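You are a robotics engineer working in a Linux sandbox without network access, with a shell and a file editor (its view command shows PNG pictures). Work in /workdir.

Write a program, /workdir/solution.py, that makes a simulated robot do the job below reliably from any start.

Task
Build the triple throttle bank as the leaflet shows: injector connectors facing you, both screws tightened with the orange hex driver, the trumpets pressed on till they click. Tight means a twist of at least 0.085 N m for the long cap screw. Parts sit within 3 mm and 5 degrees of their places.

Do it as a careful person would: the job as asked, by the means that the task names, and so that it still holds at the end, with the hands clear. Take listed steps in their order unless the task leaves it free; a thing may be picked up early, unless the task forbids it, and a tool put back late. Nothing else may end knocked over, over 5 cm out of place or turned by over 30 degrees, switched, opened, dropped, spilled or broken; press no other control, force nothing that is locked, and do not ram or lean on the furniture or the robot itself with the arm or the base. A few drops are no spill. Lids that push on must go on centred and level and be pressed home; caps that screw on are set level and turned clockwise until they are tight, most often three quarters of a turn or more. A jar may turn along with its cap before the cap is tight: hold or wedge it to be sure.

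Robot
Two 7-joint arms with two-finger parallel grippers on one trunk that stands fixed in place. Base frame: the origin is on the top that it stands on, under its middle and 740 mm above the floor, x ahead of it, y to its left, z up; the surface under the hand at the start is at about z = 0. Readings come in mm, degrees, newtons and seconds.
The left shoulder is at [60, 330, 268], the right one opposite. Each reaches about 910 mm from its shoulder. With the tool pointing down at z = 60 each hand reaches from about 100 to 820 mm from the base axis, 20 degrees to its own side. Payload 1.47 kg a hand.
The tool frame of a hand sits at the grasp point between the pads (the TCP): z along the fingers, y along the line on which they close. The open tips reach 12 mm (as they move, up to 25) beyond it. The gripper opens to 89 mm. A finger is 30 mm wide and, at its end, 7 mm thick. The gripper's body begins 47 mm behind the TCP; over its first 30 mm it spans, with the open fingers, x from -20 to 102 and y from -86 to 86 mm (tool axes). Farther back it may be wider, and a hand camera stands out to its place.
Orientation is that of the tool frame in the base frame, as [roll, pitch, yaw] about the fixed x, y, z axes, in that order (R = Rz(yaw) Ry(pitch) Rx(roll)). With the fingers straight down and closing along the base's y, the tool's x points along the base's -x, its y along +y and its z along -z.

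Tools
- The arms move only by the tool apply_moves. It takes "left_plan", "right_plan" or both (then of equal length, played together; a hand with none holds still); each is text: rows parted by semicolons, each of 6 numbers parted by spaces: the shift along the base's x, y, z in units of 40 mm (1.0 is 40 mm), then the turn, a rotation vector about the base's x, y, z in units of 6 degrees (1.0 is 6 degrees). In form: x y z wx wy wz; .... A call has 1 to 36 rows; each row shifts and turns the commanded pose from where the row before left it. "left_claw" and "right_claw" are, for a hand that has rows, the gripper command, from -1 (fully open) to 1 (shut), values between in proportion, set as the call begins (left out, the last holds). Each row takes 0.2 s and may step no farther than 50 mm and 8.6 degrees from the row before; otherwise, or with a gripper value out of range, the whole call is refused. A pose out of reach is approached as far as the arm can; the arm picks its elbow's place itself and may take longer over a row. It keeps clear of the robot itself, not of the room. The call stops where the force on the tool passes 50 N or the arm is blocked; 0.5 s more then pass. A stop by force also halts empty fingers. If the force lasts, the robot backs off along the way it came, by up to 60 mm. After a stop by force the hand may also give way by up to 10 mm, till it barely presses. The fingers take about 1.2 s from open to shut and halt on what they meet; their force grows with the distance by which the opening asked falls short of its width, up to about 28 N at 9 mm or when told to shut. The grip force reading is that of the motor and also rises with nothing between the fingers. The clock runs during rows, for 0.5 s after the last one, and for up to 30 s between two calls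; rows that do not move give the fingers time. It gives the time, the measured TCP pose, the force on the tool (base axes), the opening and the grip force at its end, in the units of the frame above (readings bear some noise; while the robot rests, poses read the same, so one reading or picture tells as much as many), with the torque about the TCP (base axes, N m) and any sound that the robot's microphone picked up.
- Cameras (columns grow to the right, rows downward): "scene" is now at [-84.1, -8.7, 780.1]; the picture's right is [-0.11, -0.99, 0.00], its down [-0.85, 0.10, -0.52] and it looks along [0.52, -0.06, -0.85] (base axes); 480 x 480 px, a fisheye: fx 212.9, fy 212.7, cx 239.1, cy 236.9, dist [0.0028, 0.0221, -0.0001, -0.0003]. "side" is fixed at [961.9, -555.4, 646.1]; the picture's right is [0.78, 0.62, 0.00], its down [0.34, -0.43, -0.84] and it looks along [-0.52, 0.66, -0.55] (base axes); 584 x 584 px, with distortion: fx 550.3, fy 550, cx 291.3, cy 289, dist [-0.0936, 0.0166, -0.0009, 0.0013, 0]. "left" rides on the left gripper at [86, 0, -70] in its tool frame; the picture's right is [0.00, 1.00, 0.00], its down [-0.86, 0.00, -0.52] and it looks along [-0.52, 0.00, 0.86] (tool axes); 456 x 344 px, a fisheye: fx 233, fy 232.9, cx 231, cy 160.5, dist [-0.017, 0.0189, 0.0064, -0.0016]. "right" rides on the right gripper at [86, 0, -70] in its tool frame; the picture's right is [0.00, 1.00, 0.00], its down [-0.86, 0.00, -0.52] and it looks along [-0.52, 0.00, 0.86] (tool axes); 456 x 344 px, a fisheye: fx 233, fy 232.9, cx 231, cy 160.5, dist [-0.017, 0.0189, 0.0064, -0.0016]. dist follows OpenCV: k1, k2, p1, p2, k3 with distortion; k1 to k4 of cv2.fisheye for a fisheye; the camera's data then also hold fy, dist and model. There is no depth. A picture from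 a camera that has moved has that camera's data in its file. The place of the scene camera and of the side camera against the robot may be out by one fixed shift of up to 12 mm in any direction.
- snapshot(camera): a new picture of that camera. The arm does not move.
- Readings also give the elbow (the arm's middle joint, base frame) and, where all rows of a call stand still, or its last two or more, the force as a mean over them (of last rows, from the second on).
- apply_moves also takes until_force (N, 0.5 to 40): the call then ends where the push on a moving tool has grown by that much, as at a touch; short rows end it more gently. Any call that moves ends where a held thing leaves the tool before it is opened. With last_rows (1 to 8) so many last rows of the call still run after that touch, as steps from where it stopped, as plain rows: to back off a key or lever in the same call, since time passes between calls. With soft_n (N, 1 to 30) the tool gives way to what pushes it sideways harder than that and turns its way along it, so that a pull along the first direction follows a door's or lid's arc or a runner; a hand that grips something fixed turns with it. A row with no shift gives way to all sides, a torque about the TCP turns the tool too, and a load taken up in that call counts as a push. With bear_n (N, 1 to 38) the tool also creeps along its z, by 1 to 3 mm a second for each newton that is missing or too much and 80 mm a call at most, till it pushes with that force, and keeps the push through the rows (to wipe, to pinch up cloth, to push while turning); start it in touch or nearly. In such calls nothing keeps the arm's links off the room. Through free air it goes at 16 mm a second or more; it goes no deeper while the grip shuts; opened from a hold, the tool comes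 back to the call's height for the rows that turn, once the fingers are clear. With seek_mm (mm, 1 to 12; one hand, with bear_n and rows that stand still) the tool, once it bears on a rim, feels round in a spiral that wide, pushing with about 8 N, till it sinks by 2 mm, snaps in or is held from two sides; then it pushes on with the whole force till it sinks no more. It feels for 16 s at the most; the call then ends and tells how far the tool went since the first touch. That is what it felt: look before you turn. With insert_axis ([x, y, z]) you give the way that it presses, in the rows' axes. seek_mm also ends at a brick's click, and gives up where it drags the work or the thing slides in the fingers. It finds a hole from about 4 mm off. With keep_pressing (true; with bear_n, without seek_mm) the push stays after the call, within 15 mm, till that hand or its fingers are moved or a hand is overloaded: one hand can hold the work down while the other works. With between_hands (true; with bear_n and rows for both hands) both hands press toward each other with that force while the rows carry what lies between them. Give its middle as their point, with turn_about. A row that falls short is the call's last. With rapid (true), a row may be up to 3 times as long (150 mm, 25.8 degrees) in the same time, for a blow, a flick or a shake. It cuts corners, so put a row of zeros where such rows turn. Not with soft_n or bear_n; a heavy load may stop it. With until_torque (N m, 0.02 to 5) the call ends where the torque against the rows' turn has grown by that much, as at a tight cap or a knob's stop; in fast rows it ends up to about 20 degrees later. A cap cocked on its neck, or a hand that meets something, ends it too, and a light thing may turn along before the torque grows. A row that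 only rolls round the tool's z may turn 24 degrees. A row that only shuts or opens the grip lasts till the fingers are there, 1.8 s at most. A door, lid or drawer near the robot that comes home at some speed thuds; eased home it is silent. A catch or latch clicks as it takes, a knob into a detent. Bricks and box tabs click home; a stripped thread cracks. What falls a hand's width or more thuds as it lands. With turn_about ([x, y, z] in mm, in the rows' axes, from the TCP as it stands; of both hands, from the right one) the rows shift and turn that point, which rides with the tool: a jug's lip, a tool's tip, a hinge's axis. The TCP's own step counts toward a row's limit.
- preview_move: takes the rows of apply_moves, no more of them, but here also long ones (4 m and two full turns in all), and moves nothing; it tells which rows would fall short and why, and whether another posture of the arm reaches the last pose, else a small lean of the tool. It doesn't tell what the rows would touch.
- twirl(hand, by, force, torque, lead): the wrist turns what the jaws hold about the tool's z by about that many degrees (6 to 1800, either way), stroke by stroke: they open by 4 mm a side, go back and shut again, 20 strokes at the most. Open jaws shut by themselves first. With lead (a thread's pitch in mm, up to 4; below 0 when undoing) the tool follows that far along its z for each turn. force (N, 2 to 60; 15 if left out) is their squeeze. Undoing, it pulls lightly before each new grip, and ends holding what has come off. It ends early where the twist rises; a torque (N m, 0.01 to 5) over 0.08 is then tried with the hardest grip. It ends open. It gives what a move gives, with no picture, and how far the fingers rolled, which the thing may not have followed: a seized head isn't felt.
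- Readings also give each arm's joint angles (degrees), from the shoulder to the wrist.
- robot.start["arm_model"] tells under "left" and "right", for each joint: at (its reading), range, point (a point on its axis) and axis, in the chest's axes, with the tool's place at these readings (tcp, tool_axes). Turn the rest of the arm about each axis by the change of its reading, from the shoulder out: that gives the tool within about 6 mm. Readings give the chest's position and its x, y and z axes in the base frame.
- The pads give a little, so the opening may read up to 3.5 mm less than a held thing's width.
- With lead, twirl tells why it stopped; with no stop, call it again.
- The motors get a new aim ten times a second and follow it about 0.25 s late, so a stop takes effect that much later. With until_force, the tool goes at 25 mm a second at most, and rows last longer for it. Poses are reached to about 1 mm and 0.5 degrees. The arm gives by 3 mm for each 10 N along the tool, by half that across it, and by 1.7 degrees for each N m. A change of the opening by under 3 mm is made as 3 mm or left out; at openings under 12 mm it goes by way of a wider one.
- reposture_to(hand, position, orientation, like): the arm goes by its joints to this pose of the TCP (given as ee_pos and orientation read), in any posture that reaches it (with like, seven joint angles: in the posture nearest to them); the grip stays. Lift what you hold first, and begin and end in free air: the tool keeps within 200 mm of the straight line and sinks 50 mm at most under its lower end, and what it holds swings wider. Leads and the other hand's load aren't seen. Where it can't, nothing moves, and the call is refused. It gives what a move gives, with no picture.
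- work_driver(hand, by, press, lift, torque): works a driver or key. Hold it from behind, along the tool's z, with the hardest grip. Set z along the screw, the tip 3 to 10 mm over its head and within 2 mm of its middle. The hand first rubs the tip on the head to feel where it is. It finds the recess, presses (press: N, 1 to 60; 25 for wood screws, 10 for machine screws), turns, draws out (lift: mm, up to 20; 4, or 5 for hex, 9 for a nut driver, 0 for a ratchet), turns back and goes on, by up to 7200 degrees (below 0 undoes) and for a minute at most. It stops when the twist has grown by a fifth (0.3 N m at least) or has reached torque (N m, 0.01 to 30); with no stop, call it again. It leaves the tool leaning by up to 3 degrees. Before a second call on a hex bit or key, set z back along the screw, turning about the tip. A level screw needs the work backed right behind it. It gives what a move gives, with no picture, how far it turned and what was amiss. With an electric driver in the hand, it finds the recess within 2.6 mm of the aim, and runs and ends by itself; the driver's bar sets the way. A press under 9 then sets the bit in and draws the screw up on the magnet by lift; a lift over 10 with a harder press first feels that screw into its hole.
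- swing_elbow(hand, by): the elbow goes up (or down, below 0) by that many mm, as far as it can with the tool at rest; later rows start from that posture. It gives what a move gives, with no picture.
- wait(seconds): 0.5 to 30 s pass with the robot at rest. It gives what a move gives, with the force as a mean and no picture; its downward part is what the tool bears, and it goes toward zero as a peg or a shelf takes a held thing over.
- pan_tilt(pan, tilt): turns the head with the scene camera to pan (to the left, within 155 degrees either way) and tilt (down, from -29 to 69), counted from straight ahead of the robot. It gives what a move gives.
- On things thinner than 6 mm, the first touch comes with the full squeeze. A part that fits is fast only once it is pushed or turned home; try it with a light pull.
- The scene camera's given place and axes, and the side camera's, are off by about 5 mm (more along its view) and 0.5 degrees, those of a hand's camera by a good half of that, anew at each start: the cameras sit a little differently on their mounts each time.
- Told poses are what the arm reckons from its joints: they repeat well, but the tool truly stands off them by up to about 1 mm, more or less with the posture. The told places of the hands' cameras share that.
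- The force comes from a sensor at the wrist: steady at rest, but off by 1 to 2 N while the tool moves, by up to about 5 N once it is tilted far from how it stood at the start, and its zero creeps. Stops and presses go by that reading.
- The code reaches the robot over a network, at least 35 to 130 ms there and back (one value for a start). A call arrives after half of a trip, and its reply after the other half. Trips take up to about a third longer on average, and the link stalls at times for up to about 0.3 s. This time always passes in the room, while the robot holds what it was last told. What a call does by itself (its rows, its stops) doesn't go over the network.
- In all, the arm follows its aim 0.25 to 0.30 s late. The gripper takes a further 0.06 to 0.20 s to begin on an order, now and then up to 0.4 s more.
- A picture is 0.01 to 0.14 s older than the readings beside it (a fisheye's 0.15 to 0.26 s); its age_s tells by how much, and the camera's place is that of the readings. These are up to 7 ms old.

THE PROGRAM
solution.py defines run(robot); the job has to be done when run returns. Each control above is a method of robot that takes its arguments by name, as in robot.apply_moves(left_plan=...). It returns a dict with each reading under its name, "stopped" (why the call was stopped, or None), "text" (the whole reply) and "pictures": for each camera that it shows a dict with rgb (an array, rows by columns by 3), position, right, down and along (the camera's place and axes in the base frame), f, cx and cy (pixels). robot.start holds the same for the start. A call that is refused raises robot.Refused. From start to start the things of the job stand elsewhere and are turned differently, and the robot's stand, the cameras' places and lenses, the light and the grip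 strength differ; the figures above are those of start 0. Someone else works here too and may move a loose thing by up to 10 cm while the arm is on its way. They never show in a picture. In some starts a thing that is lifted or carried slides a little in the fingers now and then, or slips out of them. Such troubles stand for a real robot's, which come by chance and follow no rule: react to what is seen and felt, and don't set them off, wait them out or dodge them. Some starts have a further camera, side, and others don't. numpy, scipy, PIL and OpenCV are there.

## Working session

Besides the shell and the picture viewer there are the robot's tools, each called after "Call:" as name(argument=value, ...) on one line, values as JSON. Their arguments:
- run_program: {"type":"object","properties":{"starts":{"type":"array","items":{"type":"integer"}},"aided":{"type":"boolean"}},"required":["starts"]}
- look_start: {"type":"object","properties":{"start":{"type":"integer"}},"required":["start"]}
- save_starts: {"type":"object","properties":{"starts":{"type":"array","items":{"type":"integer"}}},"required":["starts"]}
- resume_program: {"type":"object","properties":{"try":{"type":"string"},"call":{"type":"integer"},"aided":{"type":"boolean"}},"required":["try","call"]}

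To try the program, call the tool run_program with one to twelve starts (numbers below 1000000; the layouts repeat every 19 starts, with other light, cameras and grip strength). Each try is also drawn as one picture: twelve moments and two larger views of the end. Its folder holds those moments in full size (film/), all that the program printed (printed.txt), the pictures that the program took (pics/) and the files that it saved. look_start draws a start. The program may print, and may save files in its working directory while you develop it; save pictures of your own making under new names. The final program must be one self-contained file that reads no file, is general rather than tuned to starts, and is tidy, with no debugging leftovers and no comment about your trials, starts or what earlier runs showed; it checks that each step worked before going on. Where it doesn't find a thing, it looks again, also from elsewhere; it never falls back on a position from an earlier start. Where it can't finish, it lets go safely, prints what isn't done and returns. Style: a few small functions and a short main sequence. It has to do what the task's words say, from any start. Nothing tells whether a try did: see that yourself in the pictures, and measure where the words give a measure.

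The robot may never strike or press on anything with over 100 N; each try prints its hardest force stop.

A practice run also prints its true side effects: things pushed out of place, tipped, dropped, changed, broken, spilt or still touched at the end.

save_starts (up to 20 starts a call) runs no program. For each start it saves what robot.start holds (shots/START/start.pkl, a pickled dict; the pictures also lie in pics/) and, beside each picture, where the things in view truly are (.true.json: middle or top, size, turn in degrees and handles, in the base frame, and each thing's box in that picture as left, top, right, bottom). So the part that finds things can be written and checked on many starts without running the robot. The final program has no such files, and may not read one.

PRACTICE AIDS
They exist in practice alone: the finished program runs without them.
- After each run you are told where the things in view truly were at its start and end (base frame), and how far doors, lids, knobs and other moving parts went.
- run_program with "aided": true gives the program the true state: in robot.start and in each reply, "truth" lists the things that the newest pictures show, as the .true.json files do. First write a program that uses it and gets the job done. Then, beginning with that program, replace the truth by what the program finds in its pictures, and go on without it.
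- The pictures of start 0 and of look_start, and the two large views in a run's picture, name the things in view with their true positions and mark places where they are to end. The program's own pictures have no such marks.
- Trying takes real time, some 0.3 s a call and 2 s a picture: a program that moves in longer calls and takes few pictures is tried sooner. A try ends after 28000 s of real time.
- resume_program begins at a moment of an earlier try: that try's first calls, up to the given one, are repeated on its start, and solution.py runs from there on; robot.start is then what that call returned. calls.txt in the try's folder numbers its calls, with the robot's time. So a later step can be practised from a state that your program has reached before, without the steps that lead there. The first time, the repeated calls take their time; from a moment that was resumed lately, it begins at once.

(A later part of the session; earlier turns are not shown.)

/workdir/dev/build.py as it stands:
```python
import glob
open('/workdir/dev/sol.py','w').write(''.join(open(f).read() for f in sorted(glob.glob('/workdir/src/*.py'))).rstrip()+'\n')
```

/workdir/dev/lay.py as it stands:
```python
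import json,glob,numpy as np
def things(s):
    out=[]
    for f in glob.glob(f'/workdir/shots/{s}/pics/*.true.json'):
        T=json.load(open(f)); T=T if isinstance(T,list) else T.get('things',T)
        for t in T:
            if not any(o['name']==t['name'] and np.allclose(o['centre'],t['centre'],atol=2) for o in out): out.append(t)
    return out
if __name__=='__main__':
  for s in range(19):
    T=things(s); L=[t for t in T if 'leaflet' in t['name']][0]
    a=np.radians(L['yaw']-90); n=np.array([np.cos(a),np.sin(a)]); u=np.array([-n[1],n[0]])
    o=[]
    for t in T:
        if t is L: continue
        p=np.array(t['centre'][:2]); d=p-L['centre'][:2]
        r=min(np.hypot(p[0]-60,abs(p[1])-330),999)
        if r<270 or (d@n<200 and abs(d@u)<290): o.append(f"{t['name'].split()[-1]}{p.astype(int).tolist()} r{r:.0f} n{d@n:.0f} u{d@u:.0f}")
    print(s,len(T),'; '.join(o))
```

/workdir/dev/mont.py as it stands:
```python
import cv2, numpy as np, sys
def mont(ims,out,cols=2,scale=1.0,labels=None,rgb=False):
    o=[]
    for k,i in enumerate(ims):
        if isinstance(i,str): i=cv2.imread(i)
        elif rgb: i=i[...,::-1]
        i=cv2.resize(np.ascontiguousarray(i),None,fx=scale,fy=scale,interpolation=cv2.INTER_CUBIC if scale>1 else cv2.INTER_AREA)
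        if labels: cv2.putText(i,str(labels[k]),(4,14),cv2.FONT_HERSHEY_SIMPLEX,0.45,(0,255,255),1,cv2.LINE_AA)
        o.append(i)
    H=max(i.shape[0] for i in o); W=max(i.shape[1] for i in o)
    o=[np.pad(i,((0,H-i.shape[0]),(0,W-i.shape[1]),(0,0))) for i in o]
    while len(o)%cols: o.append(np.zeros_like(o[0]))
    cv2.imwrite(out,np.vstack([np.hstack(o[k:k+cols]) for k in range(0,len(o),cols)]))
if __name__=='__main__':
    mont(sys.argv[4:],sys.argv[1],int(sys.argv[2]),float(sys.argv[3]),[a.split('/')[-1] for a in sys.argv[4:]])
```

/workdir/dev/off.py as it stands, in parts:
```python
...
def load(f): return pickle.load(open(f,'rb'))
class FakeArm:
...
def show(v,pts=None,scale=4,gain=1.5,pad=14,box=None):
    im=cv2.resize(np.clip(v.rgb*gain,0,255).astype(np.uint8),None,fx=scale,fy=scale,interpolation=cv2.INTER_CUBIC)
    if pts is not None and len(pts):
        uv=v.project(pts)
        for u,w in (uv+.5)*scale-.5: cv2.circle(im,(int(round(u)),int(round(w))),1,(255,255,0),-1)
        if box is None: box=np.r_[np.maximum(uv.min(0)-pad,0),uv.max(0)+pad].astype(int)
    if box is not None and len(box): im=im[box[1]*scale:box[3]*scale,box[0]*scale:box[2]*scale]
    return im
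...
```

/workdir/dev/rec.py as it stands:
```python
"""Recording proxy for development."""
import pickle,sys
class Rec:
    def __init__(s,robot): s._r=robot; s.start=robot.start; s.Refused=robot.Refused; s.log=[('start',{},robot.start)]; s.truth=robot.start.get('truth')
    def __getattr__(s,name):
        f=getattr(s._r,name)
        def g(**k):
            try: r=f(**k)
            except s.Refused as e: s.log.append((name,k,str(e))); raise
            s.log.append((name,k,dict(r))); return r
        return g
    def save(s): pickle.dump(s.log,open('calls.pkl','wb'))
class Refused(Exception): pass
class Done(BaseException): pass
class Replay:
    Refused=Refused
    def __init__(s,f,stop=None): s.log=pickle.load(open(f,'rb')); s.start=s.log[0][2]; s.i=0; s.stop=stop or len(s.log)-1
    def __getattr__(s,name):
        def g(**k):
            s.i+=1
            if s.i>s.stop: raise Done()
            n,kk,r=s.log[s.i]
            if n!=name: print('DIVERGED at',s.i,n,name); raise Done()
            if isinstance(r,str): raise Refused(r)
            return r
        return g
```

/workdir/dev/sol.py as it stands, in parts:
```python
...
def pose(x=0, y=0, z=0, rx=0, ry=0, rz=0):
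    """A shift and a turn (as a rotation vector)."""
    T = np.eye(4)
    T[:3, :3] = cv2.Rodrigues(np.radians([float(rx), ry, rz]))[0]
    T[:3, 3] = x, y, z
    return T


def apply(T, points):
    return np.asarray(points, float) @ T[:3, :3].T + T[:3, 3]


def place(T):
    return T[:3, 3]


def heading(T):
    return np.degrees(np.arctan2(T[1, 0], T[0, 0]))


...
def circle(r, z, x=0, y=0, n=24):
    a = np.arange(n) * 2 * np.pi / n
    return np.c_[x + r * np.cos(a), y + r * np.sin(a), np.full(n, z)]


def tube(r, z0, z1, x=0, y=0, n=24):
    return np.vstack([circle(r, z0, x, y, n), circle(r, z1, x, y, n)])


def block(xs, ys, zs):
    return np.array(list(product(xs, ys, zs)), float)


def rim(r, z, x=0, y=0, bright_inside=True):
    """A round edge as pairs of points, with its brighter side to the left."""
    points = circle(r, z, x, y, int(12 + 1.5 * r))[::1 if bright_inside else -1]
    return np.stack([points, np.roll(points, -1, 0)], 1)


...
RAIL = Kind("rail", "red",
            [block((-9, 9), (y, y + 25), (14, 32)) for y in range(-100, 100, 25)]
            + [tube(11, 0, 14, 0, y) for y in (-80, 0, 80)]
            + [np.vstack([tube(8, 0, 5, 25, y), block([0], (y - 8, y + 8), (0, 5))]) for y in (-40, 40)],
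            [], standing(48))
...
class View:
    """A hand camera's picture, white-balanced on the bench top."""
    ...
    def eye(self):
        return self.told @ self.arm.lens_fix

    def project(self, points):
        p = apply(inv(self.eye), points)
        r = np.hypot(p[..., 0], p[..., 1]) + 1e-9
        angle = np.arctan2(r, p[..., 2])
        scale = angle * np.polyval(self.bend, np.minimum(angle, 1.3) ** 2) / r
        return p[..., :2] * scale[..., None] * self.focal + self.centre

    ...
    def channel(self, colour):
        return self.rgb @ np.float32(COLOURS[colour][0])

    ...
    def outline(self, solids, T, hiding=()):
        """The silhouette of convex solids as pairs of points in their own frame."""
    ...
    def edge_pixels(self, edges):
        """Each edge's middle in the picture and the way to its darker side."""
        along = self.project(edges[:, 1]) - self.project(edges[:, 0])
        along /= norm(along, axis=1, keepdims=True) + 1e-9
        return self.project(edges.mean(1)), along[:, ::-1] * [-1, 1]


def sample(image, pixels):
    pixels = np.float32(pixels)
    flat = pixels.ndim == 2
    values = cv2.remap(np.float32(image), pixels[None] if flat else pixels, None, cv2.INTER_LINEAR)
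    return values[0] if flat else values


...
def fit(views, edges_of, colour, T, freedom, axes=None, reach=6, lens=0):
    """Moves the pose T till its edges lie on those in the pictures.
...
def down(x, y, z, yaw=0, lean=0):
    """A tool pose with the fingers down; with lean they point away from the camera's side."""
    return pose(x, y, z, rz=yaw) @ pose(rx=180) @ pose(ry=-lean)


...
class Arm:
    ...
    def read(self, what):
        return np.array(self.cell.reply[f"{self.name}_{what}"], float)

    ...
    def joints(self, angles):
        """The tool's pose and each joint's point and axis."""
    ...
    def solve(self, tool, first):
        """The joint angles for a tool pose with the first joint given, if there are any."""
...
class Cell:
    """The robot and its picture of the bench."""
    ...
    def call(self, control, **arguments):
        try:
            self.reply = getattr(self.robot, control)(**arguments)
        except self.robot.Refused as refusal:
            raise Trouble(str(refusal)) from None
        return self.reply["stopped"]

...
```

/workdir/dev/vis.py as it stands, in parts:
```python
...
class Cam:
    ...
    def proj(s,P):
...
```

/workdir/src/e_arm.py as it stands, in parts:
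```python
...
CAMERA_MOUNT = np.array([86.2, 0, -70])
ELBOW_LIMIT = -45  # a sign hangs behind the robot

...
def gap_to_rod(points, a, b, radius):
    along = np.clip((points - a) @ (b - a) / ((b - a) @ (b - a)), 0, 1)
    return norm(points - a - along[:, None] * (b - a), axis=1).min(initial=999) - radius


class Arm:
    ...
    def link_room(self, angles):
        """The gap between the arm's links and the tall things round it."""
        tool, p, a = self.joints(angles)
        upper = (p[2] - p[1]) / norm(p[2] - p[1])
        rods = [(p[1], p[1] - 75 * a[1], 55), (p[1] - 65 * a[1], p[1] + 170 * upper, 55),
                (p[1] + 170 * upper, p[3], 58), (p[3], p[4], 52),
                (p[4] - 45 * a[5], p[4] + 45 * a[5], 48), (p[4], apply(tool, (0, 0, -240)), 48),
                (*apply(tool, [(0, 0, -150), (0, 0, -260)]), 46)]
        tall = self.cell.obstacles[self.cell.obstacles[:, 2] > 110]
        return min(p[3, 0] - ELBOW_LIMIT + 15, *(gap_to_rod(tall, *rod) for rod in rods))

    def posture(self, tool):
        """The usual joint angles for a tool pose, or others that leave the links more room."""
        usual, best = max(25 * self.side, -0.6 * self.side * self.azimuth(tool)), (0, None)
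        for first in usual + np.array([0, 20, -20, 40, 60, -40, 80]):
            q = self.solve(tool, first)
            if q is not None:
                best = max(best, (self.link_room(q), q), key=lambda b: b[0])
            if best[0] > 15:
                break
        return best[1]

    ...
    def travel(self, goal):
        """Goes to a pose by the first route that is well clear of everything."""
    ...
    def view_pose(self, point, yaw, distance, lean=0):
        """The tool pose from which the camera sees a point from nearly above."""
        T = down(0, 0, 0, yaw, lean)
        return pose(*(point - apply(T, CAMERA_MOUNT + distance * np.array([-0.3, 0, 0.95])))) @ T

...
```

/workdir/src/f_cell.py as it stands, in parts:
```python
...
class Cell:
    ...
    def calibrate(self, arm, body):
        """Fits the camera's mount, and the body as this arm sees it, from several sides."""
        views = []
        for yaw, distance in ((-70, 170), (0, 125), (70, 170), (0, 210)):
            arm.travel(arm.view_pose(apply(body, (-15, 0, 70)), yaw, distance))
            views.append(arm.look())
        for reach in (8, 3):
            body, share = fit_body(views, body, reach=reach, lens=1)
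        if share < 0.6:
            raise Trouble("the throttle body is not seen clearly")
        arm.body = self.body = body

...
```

View /workdir/runs/012_start4/film.png

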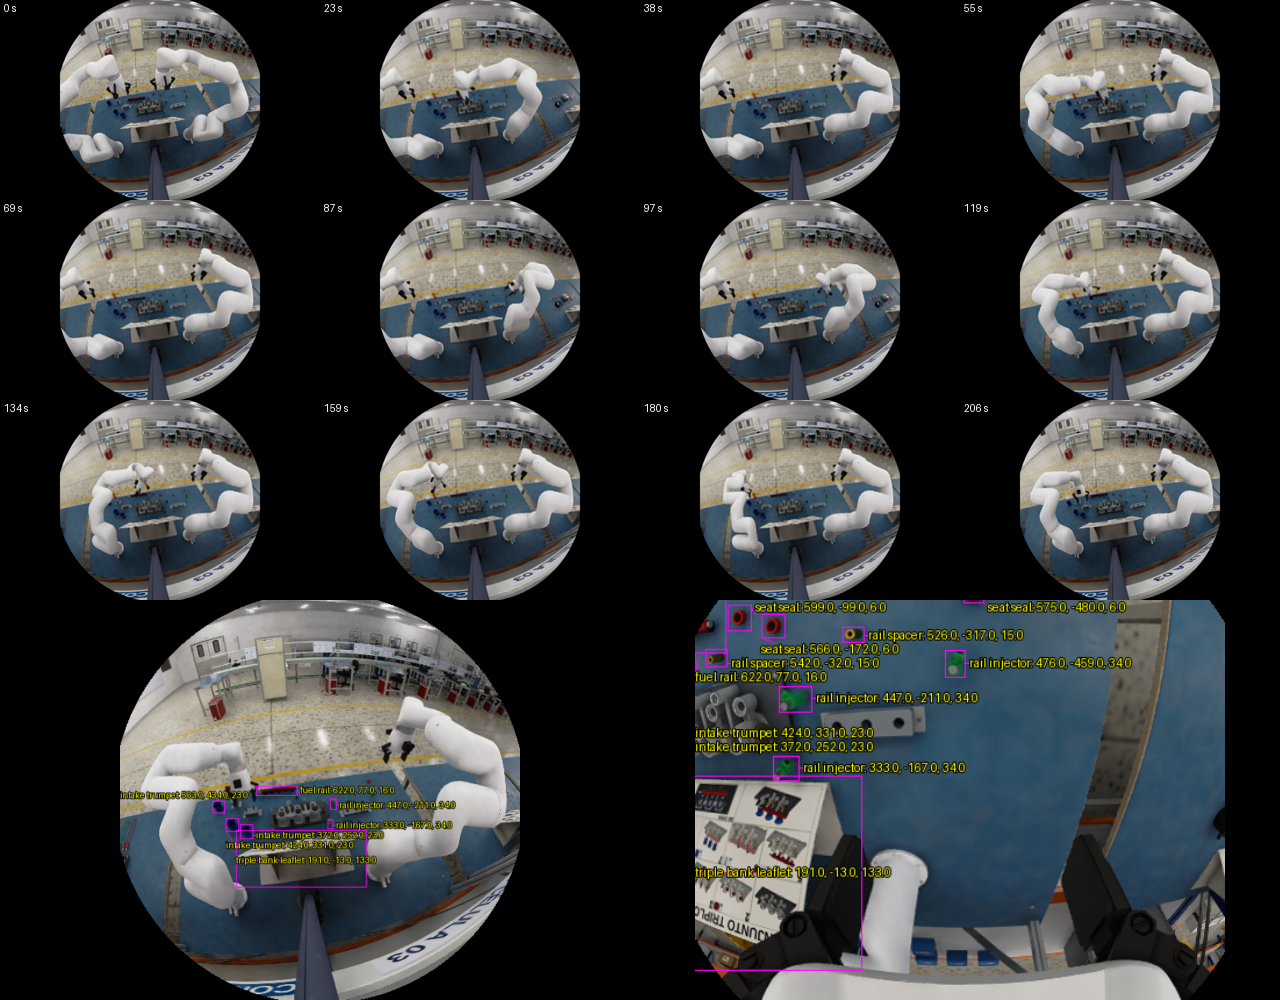

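```bash
cd /workdir && cat > dev/t10.py <<'E'
from off import *
L=load('runs/012_start4/calls.pkl'); prev=L[0][2]
c=Cell(Replay('runs/012_start4/calls.pkl'))
C=load('runs/012_start4/close.pkl'); fix={x[2]:x[5] for x in C}
E=np.array([[[96,y,2],[96,y+10,2]] for y in range(-200,200,10)]+[[apply(pose(96,ry=60),(-d,210,0)),apply(pose(96,ry=60),(-d-10,210,0))] for d in range(0,200,10)]+[[apply(pose(96,ry=60),(-d-10,-210,0)),apply(pose(96,ry=60),(-d,-210,0))] for d in range(0,200,10)],float)
for i,(n,k,r) in enumerate(L):
    if 'clock' in r and n!='snapshot': c.reply=r
    if i<50: continue
    if n=='reposture_to': print(i,k['hand'][0],np.round(r[k['hand']+'_joint angles'][:4]).astype(int),end=' ')
    if n=='snapshot':
        a=c.arms[k['camera']=='left']; a.lens_fix=fix[a.name]; v=View(r['pictures'][a.name],a)
        T,q=max((fit([v],lambda v,T:e,'grey',pose(188,-18,rz=-2),(20,20,0,0,0,1),reach=8) for e in (E,E[:,::-1])),key=lambda t:t[1])
        print('=>',place(T)[:2].round() if q>0.7 else '')
E
python3 dev/t10.py
```

```text
=> [186. -17.]
51 l [ 23 -23 -36 120] 52 r [-13   3   2 138] => 
55 r [-17  -3  -3 145] => [181. -18.]
58 r [-14   8  -9 132] => 
61 r [-12  16 -20 120] => [187. -16.]
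64 r [-10  26 -15 103] => [181. -13.]
67 r [-10  27  -4 101] => [163.  -3.]
70 r [-10  18   6 116] => 
73 r [-11   4   6 137] => 
76 r [-11  -1   7 136] 77 r [24 25 15 98] 78 r [ 21  30  18 101] => [184. -18.]
81 r [ 21  21  15 114] => 
84 r [ 16  21  13 114] => 
87 r [-12 -18  -8 120] 88 l [ 24  22  -4 112] => 
91 l [ 26  18   1 118] => 
94 l [ 26  27   3 104] => 
97 l [25 43 19 78] => 
100 l [25 40 20 77] 101 l [ 22  16 -12 116] 102 l [ 22  19 -11 117] => 
105 l [ 22  16 -12 116] 106 l [ 24 -16 -24 146] 107 l [ 23  10 -29 112] => 
110 l [ 30   0 -30 122] => [186. -12.]
113 l [ 26  10 -22 111] => [187. -10.]
116 l [ 24  16  -5 102] => 
119 l [ 24  22 -50 101] => [191.  -9.]
122 l [ 21  21 -40 117] => 
125 l [ 22  16 -42 114] 126 l [ 26  12 -35 119] 127 l [ 25  14 -34 120] => 
130 l [  4  60 -28  50] => 
133 l [  3  60 -28  45] 134 l [ 25 -17 -24 146] 135 l [ 29  -2 -21 133] 136 l [ 28   4 -21 136] => 
139 l [ 31  -4 -15 144] => [187.  -9.]
142 l [ 26   7  -6 130] => [188. -11.]
145 l [ 20  11   5 122] => 
148 l [ 24  24 -15 102] => 
```

```bash
cd /workdir && cat > solution.py <<'E'
import sys; sys.path.insert(0,'/workdir/dev')
from sol import *
from rec import Rec
def run(robot):
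    robot=Rec(robot); c=Cell(robot)
    for j in (30,60):
      for a in c.arms:
        T=down(520,330*a.side,300); q=a.solve(T,j)
        c.call('reposture_to',hand=a.name,position=place(T).tolist(),orientation=[180,0,0],like=q.tolist())
      for pan in (-60,60):
        c.call('pan_tilt',pan=pan,tilt=55); c.call('wait',seconds=0.5); robot.snapshot(camera='scene')
    robot.save()
E
```

```text
(no output)
```

Call:
run_program(starts=[4])

```text
start 4: the program ran to its end; ended at 24 s after 16 calls; force stops 0; side effects: none; picture: runs/013_start4/film.png
truly, at the start (base frame, mm): seat seal middle [599.0, -99.0, 6.0], turned 42.0 degrees; rail injector middle [447.0, -211.0, 34.0], turned 135.0 degrees; seat seal middle [575.0, -480.0, 6.0], turned 2.0 degrees; rail injector middle [333.0, -167.0, 34.0], turned 47.0 degrees; seat seal middle [566.0, -172.0, 6.0], turned -50.0 degrees; rail injector middle [476.0, -459.0, 34.0], turned 70.0 degrees; rail spacer middle [542.0, -32.0, 15.0], turned -157.0 degrees; rail spacer middle [526.0, -317.0, 15.0], turned -35.0 degrees; fuel rail middle [574.0, 114.0, 16.0], turned 88.0 degrees; long cap screw middle [490.0, 203.0, 30.0], turned 90.0 degrees; long cap screw middle [490.0, 247.0, 30.0], turned 90.0 degrees; intake trumpet middle [372.0, 252.0, 23.0], turned -99.0 degrees; intake trumpet middle [563.0, 434.0, 23.0], turned -134.0 degrees; intake trumpet middle [424.0, 331.0, 23.0], turned -167.0 degrees; triple bank leaflet middle [185.0, -23.0, 133.0], turned 88.0 degrees; large hex driver middle [570.0, 325.0, 80.0], turned 90.0 degrees
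truly, at the end (base frame, mm): seat seal middle [599.0, -99.0, 6.0], turned 42.0 degrees; rail injector middle [447.0, -211.0, 34.0], turned 135.0 degrees; seat seal middle [575.0, -480.0, 6.0], turned 2.0 degrees; rail injector middle [333.0, -167.0, 34.0], turned 47.0 degrees; seat seal middle [566.0, -172.0, 6.0], turned -50.0 degrees; rail injector middle [476.0, -459.0, 34.0], turned 70.0 degrees; rail spacer middle [542.0, -32.0, 15.0], turned -157.0 degrees; rail spacer middle [526.0, -317.0, 15.0], turned -35.0 degrees; fuel rail middle [574.0, 114.0, 16.0], turned 88.0 degrees; long cap screw middle [490.0, 203.0, 30.0], turned 90.0 degrees; long cap screw middle [490.0, 247.0, 30.0], turned 90.0 degrees; intake trumpet middle [372.0, 252.0, 23.0], turned -99.0 degrees; intake trumpet middle [563.0, 434.0, 23.0], turned -134.0 degrees; intake trumpet middle [424.0, 331.0, 23.0], turned -167.0 degrees; large hex driver middle [570.0, 325.0, 80.0], turned 90.0 degrees
```

```bash
cd /workdir && cat > dev/t11.py <<'E'
from off import *
import vis
L=load('runs/013_start4/calls.pkl'); c=Cell(Replay('runs/013_start4/calls.pkl')); ims=[]
for n,k,r in L:
    if 'clock' in r and n!='snapshot': c.reply=r
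    if n=='snapshot':
        cam=vis.Cam(r['pictures']['scene']); a=c.arms[cam.M[1,2]>0]
        T,p,ax=a.joints(a.read('joint angles')); print(a.name,a.read('joint angles'))
        im=cv2.resize(cam.rgb,None,fx=3,fy=3,interpolation=cv2.INTER_CUBIC)
        for P,col in ((np.linspace(p[1],p[1]-150*ax[1],4),(255,0,0)),(np.linspace(p[1],p[1]+150*ax[1],4),(0,255,0)),(np.linspace(p[1],p[2],5),(0,0,255)),(np.linspace(p[1]*[1,1,0],p[1],5),(255,0,255)),(np.linspace(p[4],p[4]-100*ax[5],3),(255,0,0)),(np.linspace(p[4],p[4]+100*ax[5],3),(0,255,0))):
            for u in cam.proj(P)*3+1: cv2.circle(im,tuple(int(x) for x in u),4,col,-1)
        ims.append(im[150:1100,350:1150])
mont(ims,'my/a.png',4,0.6,rgb=True)
E
python3 dev/t11.py
```

```text
Traceback (most recent call last):
  File "/workdir/dev/t11.py", line 7, in <module>
    cam=vis.Cam(r['pictures']['scene']); a=c.arms[cam.M[1,2]>0]
                                           ~~~~~~^^^^^^^^^^^^^^
TypeError: list indices must be integers or slices, not numpy.bool
```

View /workdir/my/a.png

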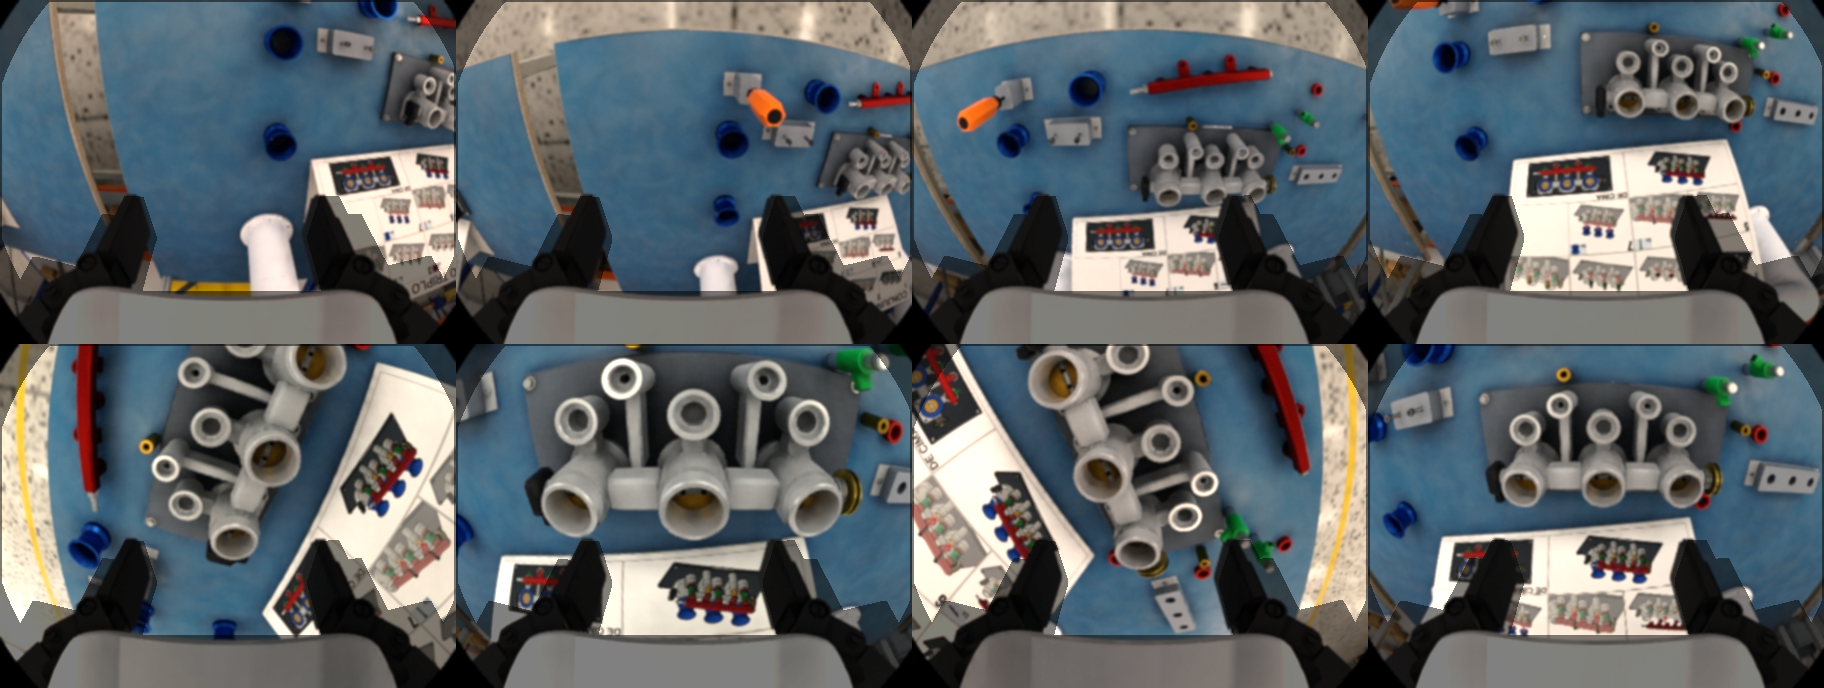

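```bash
cd /workdir && sed -i 's/c.arms\[cam.M\[1,2\]>0\]/c.arms[int(cam.M[1,2]>0)]/' dev/t11.py && python3 dev/t11.py
```

```text
right [ 27.8  -4.1 -26.9 109.2  -1.7  74.5   1.6]
left [ 28.2  -4.2 -27.2 109.3  -2.   74.4   1.7]
right [ 56.3  -6.3 -53.7 109.1  -5.1  74.7   4.3]
left [ 54.8  -6.3 -52.1 109.2  -5.2  74.7   4.4]
```

View /workdir/my/a.png

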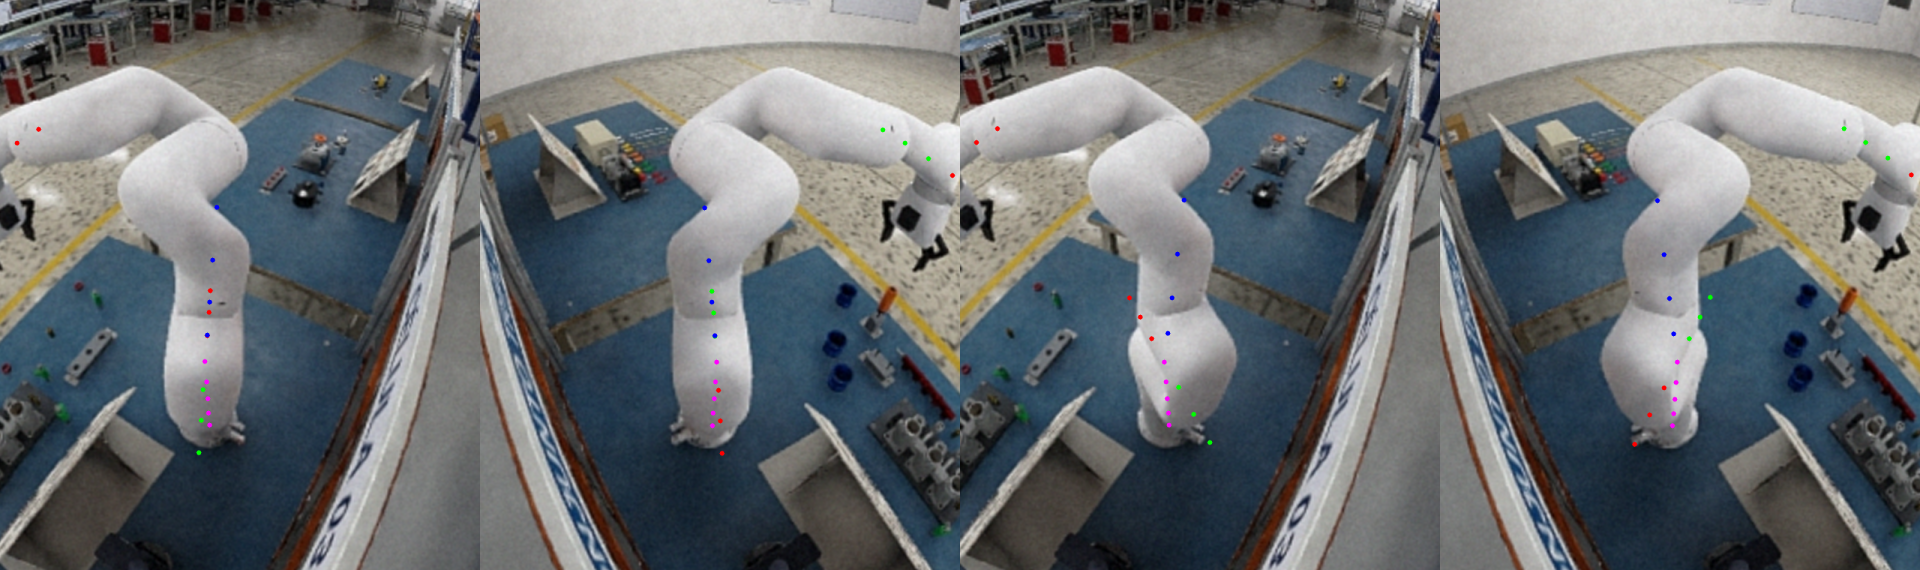

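```bash
cd /workdir && python3 - <<'E'
p='src/e_arm.py'; s=open(p).read()
a=s.index("        upper = (p[2] - p[1])"); b=s.index("    def posture")
s=s[:a]+'''        housing = p[1] - 78 * self.side * a[1]
        rods = [(p[1], housing, 52), (housing, housing + 0.4 * (p[2] - housing), 52),
                (p[1], p[2], 52), (p[3], p[4], 56), (p[4] - 45 * a[5], p[4] + 45 * a[5], 48),
                (p[4], apply(tool, (0, 0, -240)), 48), (*apply(tool, [(0, 0, -150), (0, 0, -260)]), 46)]
        tall = self.cell.obstacles[self.cell.obstacles[:, 2] > 110]
        behind = p[3, 0] - 60 * abs(a[3, 0]) - ELBOW_LIMIT
        return min(behind, *(gap_to_rod(tall, *rod) for rod in rods))

'''+s[b:]
s=s.replace("ELBOW_LIMIT = -45","ELBOW_LIMIT = -88").replace("max(25 * self.side, -0.6","max(30, -0.6")
s=s.replace("[0, 20, -20, 40, 60, -40, 80]","[0, 15, -15, 30, -30, 50, -50]")
open(p,'w').write(s)
p='src/f_cell.py'; s=open(p).read()
s=s.replace('''        for yaw, distance in ((-70, 170), (0, 125), (70, 170), (0, 210)):
            arm.travel(arm.view_pose(apply(body, (-15, 0, 70)), yaw, distance))''','''        for y, yaw, distance in ((-90, 0, 125), (0, -70, 170), (0, 0, 210), (0, 70, 170), (90, 0, 125)):
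            arm.travel(arm.view_pose(apply(body, (-15, y, 70)), yaw, distance))''')
open(p,'w').write(s)
E
cat >> dev/off.py <<'E'
def closeups(f):
    out={}
    for name,p,h,tool,pic,fix in load(f):
        a=FakeArm(); a.lens_fix=fix; a.tool=tool; a.width=88.7
        out.setdefault(name,(p,[]))[1].append(View(pic,a))
    return out
E
cat > dev/t12.py <<'E'
from off import *
C=closeups('runs/012_start4/close.pkl')
def crop(v,P,r,sc):
    u=v.project(P).astype(int); return show(v,None,sc,1.3,box=(max(0,u[0]-r),max(0,u[1]-r),u[0]+r,u[1]+r))
ims=[crop(v,apply(C[n][0],(0,0,z)),r,sc) for n,z,r,sc in (('inj',36,55,3),('screws',50,55,3)) for v in C[n][1]]
mont(ims,'my/a.png',5,1,rgb=True)
mont([show(v,None,1,1.2,box=(0,0,456,230)) for n in ('rail','driver') for v in C[n][1]],'my/b.png',4,1,rgb=True)
E
python3 dev/t12.py
```

```text
(no output)
```

View /workdir/my/a.png

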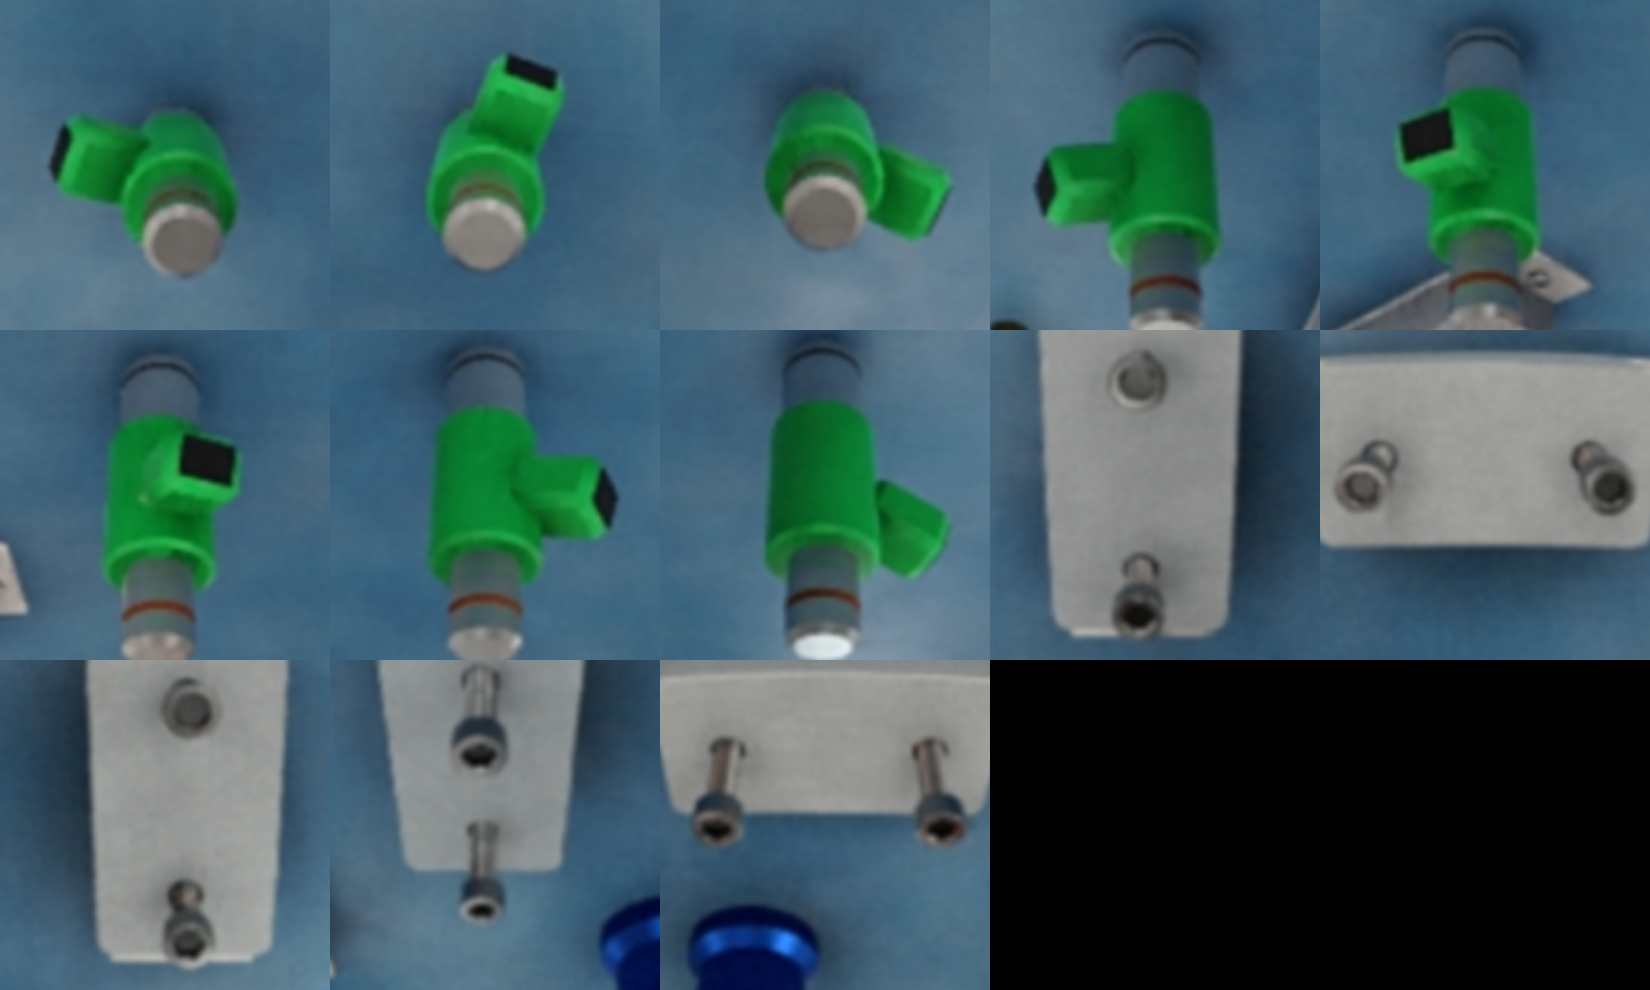

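View /workdir/my/b.png

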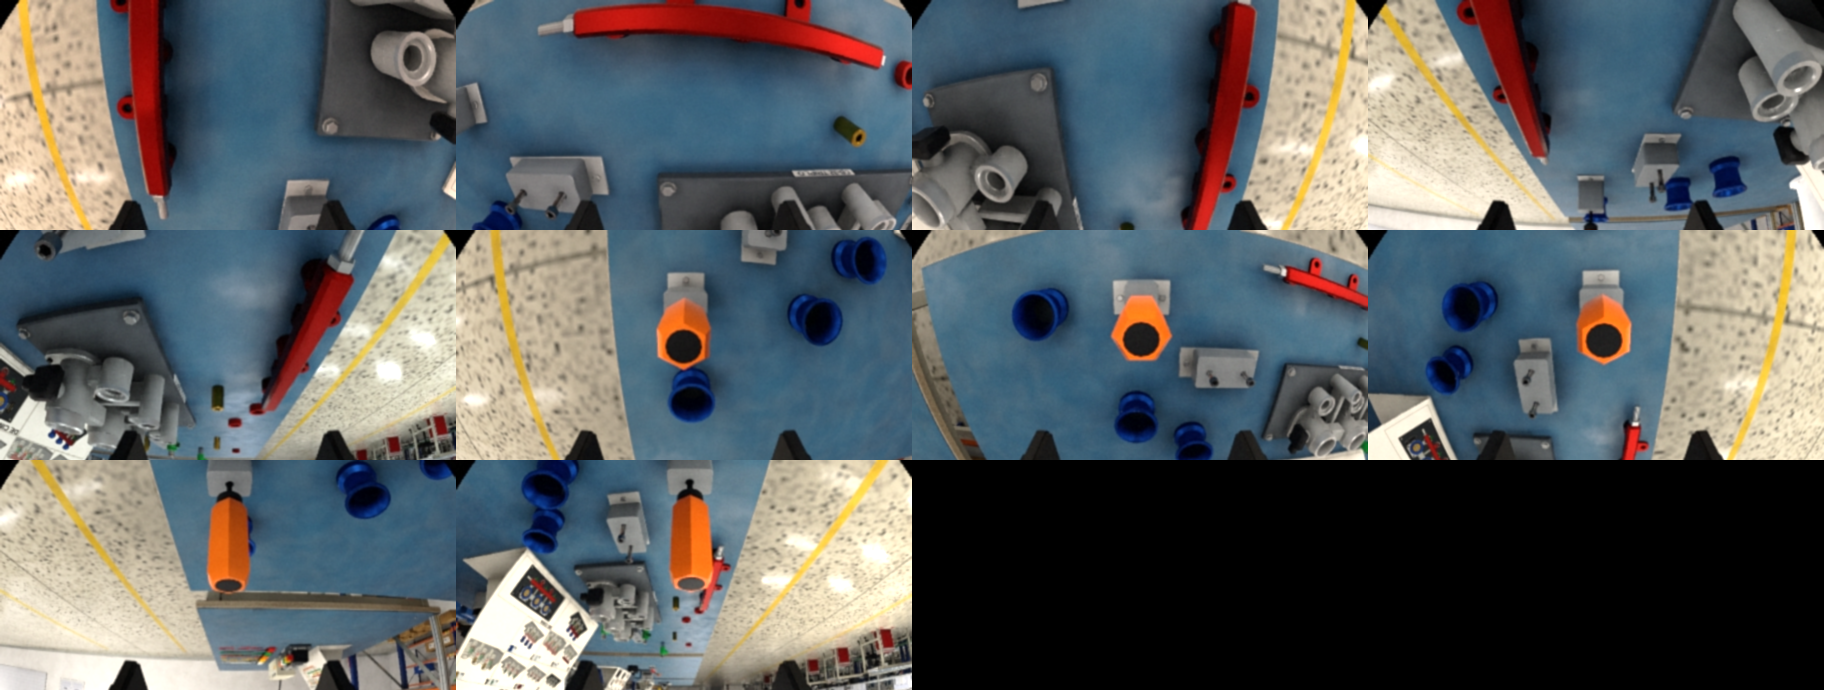

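```bash
cd /workdir && cat > dev/t13.py <<'E'
from off import *
from scipy.optimize import minimize
C=closeups('runs/012_start4/close.pkl')
def opt(V,colour,make,x0,free=None,marks=False,flip=False):
    K=list(x0); x=np.array([x0[k] for k in K],float)
    for sg in (2.0,0.8):
        I=[cv2.GaussianBlur(v.channel(colour),(0,0),sg) for v in V]
        def cost(x):
            p=dict(zip(K,x)); T=pose(p['x'],p['y'],p.get('z',0),rz=p.get('a',0)); m=make(p); c=0
            for v,im in zip(V,I):
                E=apply(T,m if marks else v.outline(m[0],T,m[1])); u,n=v.edge_pixels(E); ok=sample(v.clear,u)>.9
                g=(sample(im,u-n*.7)-sample(im,u+n*.7))*(-1 if flip else 1); w=norm(v.project(E[:,0])-v.project(E[:,1]),axis=1)
                if ok.any(): c-=(np.sign(g)*np.sqrt(abs(g))*w)[ok].sum()/w[ok].sum()
            return c
        r=minimize(cost,x,method='Nelder-Mead',options=dict(initial_simplex=np.vstack([x,x+np.eye(len(x))*sg*.7]),maxfev=900,xatol=.02,fatol=1e-3,adaptive=True)); x=r.x
    p=dict(zip(K,x)); print({k:round(float(v),2) for k,v in p.items()},r.fun); return p,pose(p['x'],p['y'],p.get('z',0),rz=p.get('a',0))
ims=[]
def inj(p): return [tube(p['r'],p['z0'],p['z1']),apply(pose(z=p['cz'],ry=-p['el']*3),block((4,p['L']),(-p['w'],p['w']),(-p['h'],p['h'])))],[tube(6,50,68)]
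V=C['inj'][1]
p,T=opt(V,'green',inj,dict(x=469.5,y=-456.6,a=-20,r=9.75,z0=20,z1=50,cz=33,el=8,L=23,w=6.5,h=5.5))
ims+=[show(v,apply(T,v.outline(*inj(p)[:1],T,inj(p)[1]).mean(1)),3) for v in V[::2]]
V=C['driver'][1]
def drv(p): return [np.vstack([tube(p['r'],p['z1'],p['z2'],n=6),circle(p['r0'],p['z0'],n=6),circle(p['r3'],155,n=6)])],[]
p,T=opt(V,'orange',drv,dict(x=570,y=326,a=30,r=15.5,z0=74,z1=90,z2=151,r0=10,r3=12))
ims+=[show(v,apply(T,v.outline(drv(p)[0],T).mean(1)),3) for v in V[1::2]]
opt(V,'orange',lambda p:rim(9,0,bright_inside=False)*[p['r']/9,p['r']/9,1],dict(x=570,y=326,z=156,r=9.5),marks=True)
V=C['spacer'][1]
opt(V,'brass',lambda p:np.vstack([rim(7,0)*[p['r']/7,p['r']/7,1],rim(3,0,bright_inside=False)*[p['h']/3,p['h']/3,1]]),dict(x=542,y=-32,z=30,r=7,h=3.3),marks=True)
V=C['trumpet'][1]
def tr(p): return [tube(p['r0'],0,p['z0']),tube(20,14,40),tube(p['r1'],p['z1'],46)],[]
p,T=opt(V,'blue',tr,dict(x=563.5,y=435,r0=24,z0=14,r1=27,z1=42))
V=C['screws'][1]
for y in (203.5,247.5):
    opt(V,'grey',lambda p:rim(3,0,bright_inside=False)*[p['r']/3,p['r']/3,1],dict(x=490,y=y+1,z=55,r=2.6),marks=True)
    p,T=opt(V[:3],'grey',lambda p:([tube(p['r'],49,55),tube(2.8,30,49)],[]),dict(x=490,y=y+1,r=5),flip=True)
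V=C['rail'][1]
def rl(p): return np.vstack([rim(3,0,0,y,False)*[p['r']/3,p['r']/3,1]+[25,y*(1-p['r']/3),0] for y in(-40,40)])
p,T=opt(V,'red',rl,dict(x=610.5,y=66.5,z=5,a=-3,r=3.2),marks=True); T[2,3]=0
def rb(p):
    return [block((-p['w'],p['w']),(a,b),(p['z0'],p['z1'])) for a,b in zip(np.linspace(-100,100,9),np.linspace(-100,100,9)[1:])]+RAIL.solids[8:],[]
q,T2=opt(V,'red',rb,dict(x=T[0,3],y=T[1,3],a=heading(T),w=9,z0=16,z1=31))
mont(ims,'my/a.png',4,1,rgb=True)
mont([show(v,apply(T,np.vstack([v.outline(rb(q)[0],T).mean(1),rl(p).mean(1)+[0,0,p['z']]])),3,box=b) for v,b in zip(V[:3],((80,0,230,230),(70,0,456,90),(230,0,380,230)))],'my/b.png',3,0.8,rgb=True)
E
time python3 dev/t13.py
```

```text
{'x': 469.35, 'y': -457.0, 'a': -19.32, 'r': 9.85, 'z0': 22.45, 'z1': 51.02, 'cz': 35.39, 'el': 7.97, 'L': 22.07, 'w': 6.73, 'h': 3.14} -32.62472869751625
{'x': 569.88, 'y': 325.85, 'a': 29.49, 'r': 15.49, 'z0': 76.97, 'z1': 91.07, 'z2': 149.52, 'r0': 8.17, 'r3': 13.46} -36.25715413288062
{'x': 569.78, 'y': 325.87, 'z': 155.59, 'r': 8.69} -34.85669987373072
{'x': 542.23, 'y': -33.29, 'z': 28.16, 'r': 7.54, 'h': 3.28} -15.401252344312656
{'x': 562.58, 'y': 434.78, 'r0': 24.18, 'z0': 13.07, 'r1': 26.79, 'z1': 43.29} -10.691624185415156
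{'x': 489.7, 'y': 203.86, 'z': 54.13, 'r': 2.91} -20.613710211189264
{'x': 488.35, 'y': 204.72, 'r': 4.14} -8.521369019320641
{'x': 490.01, 'y': 247.91, 'z': 54.5, 'r': 2.96} -20.569030168647988
{'x': 490.74, 'y': 246.58, 'r': 4.01} -8.480410999895142
{'x': 610.23, 'y': 66.28, 'z': 4.38, 'a': -3.74, 'r': 3.63} -22.48288985017076
{'x': 610.39, 'y': 66.14, 'a': -3.24, 'w': 6.94, 'z0': 20.15, 'z1': 30.46} -22.957762020871474
real	0m35.861s
user	0m35.875s
sys	0m0.159s
```

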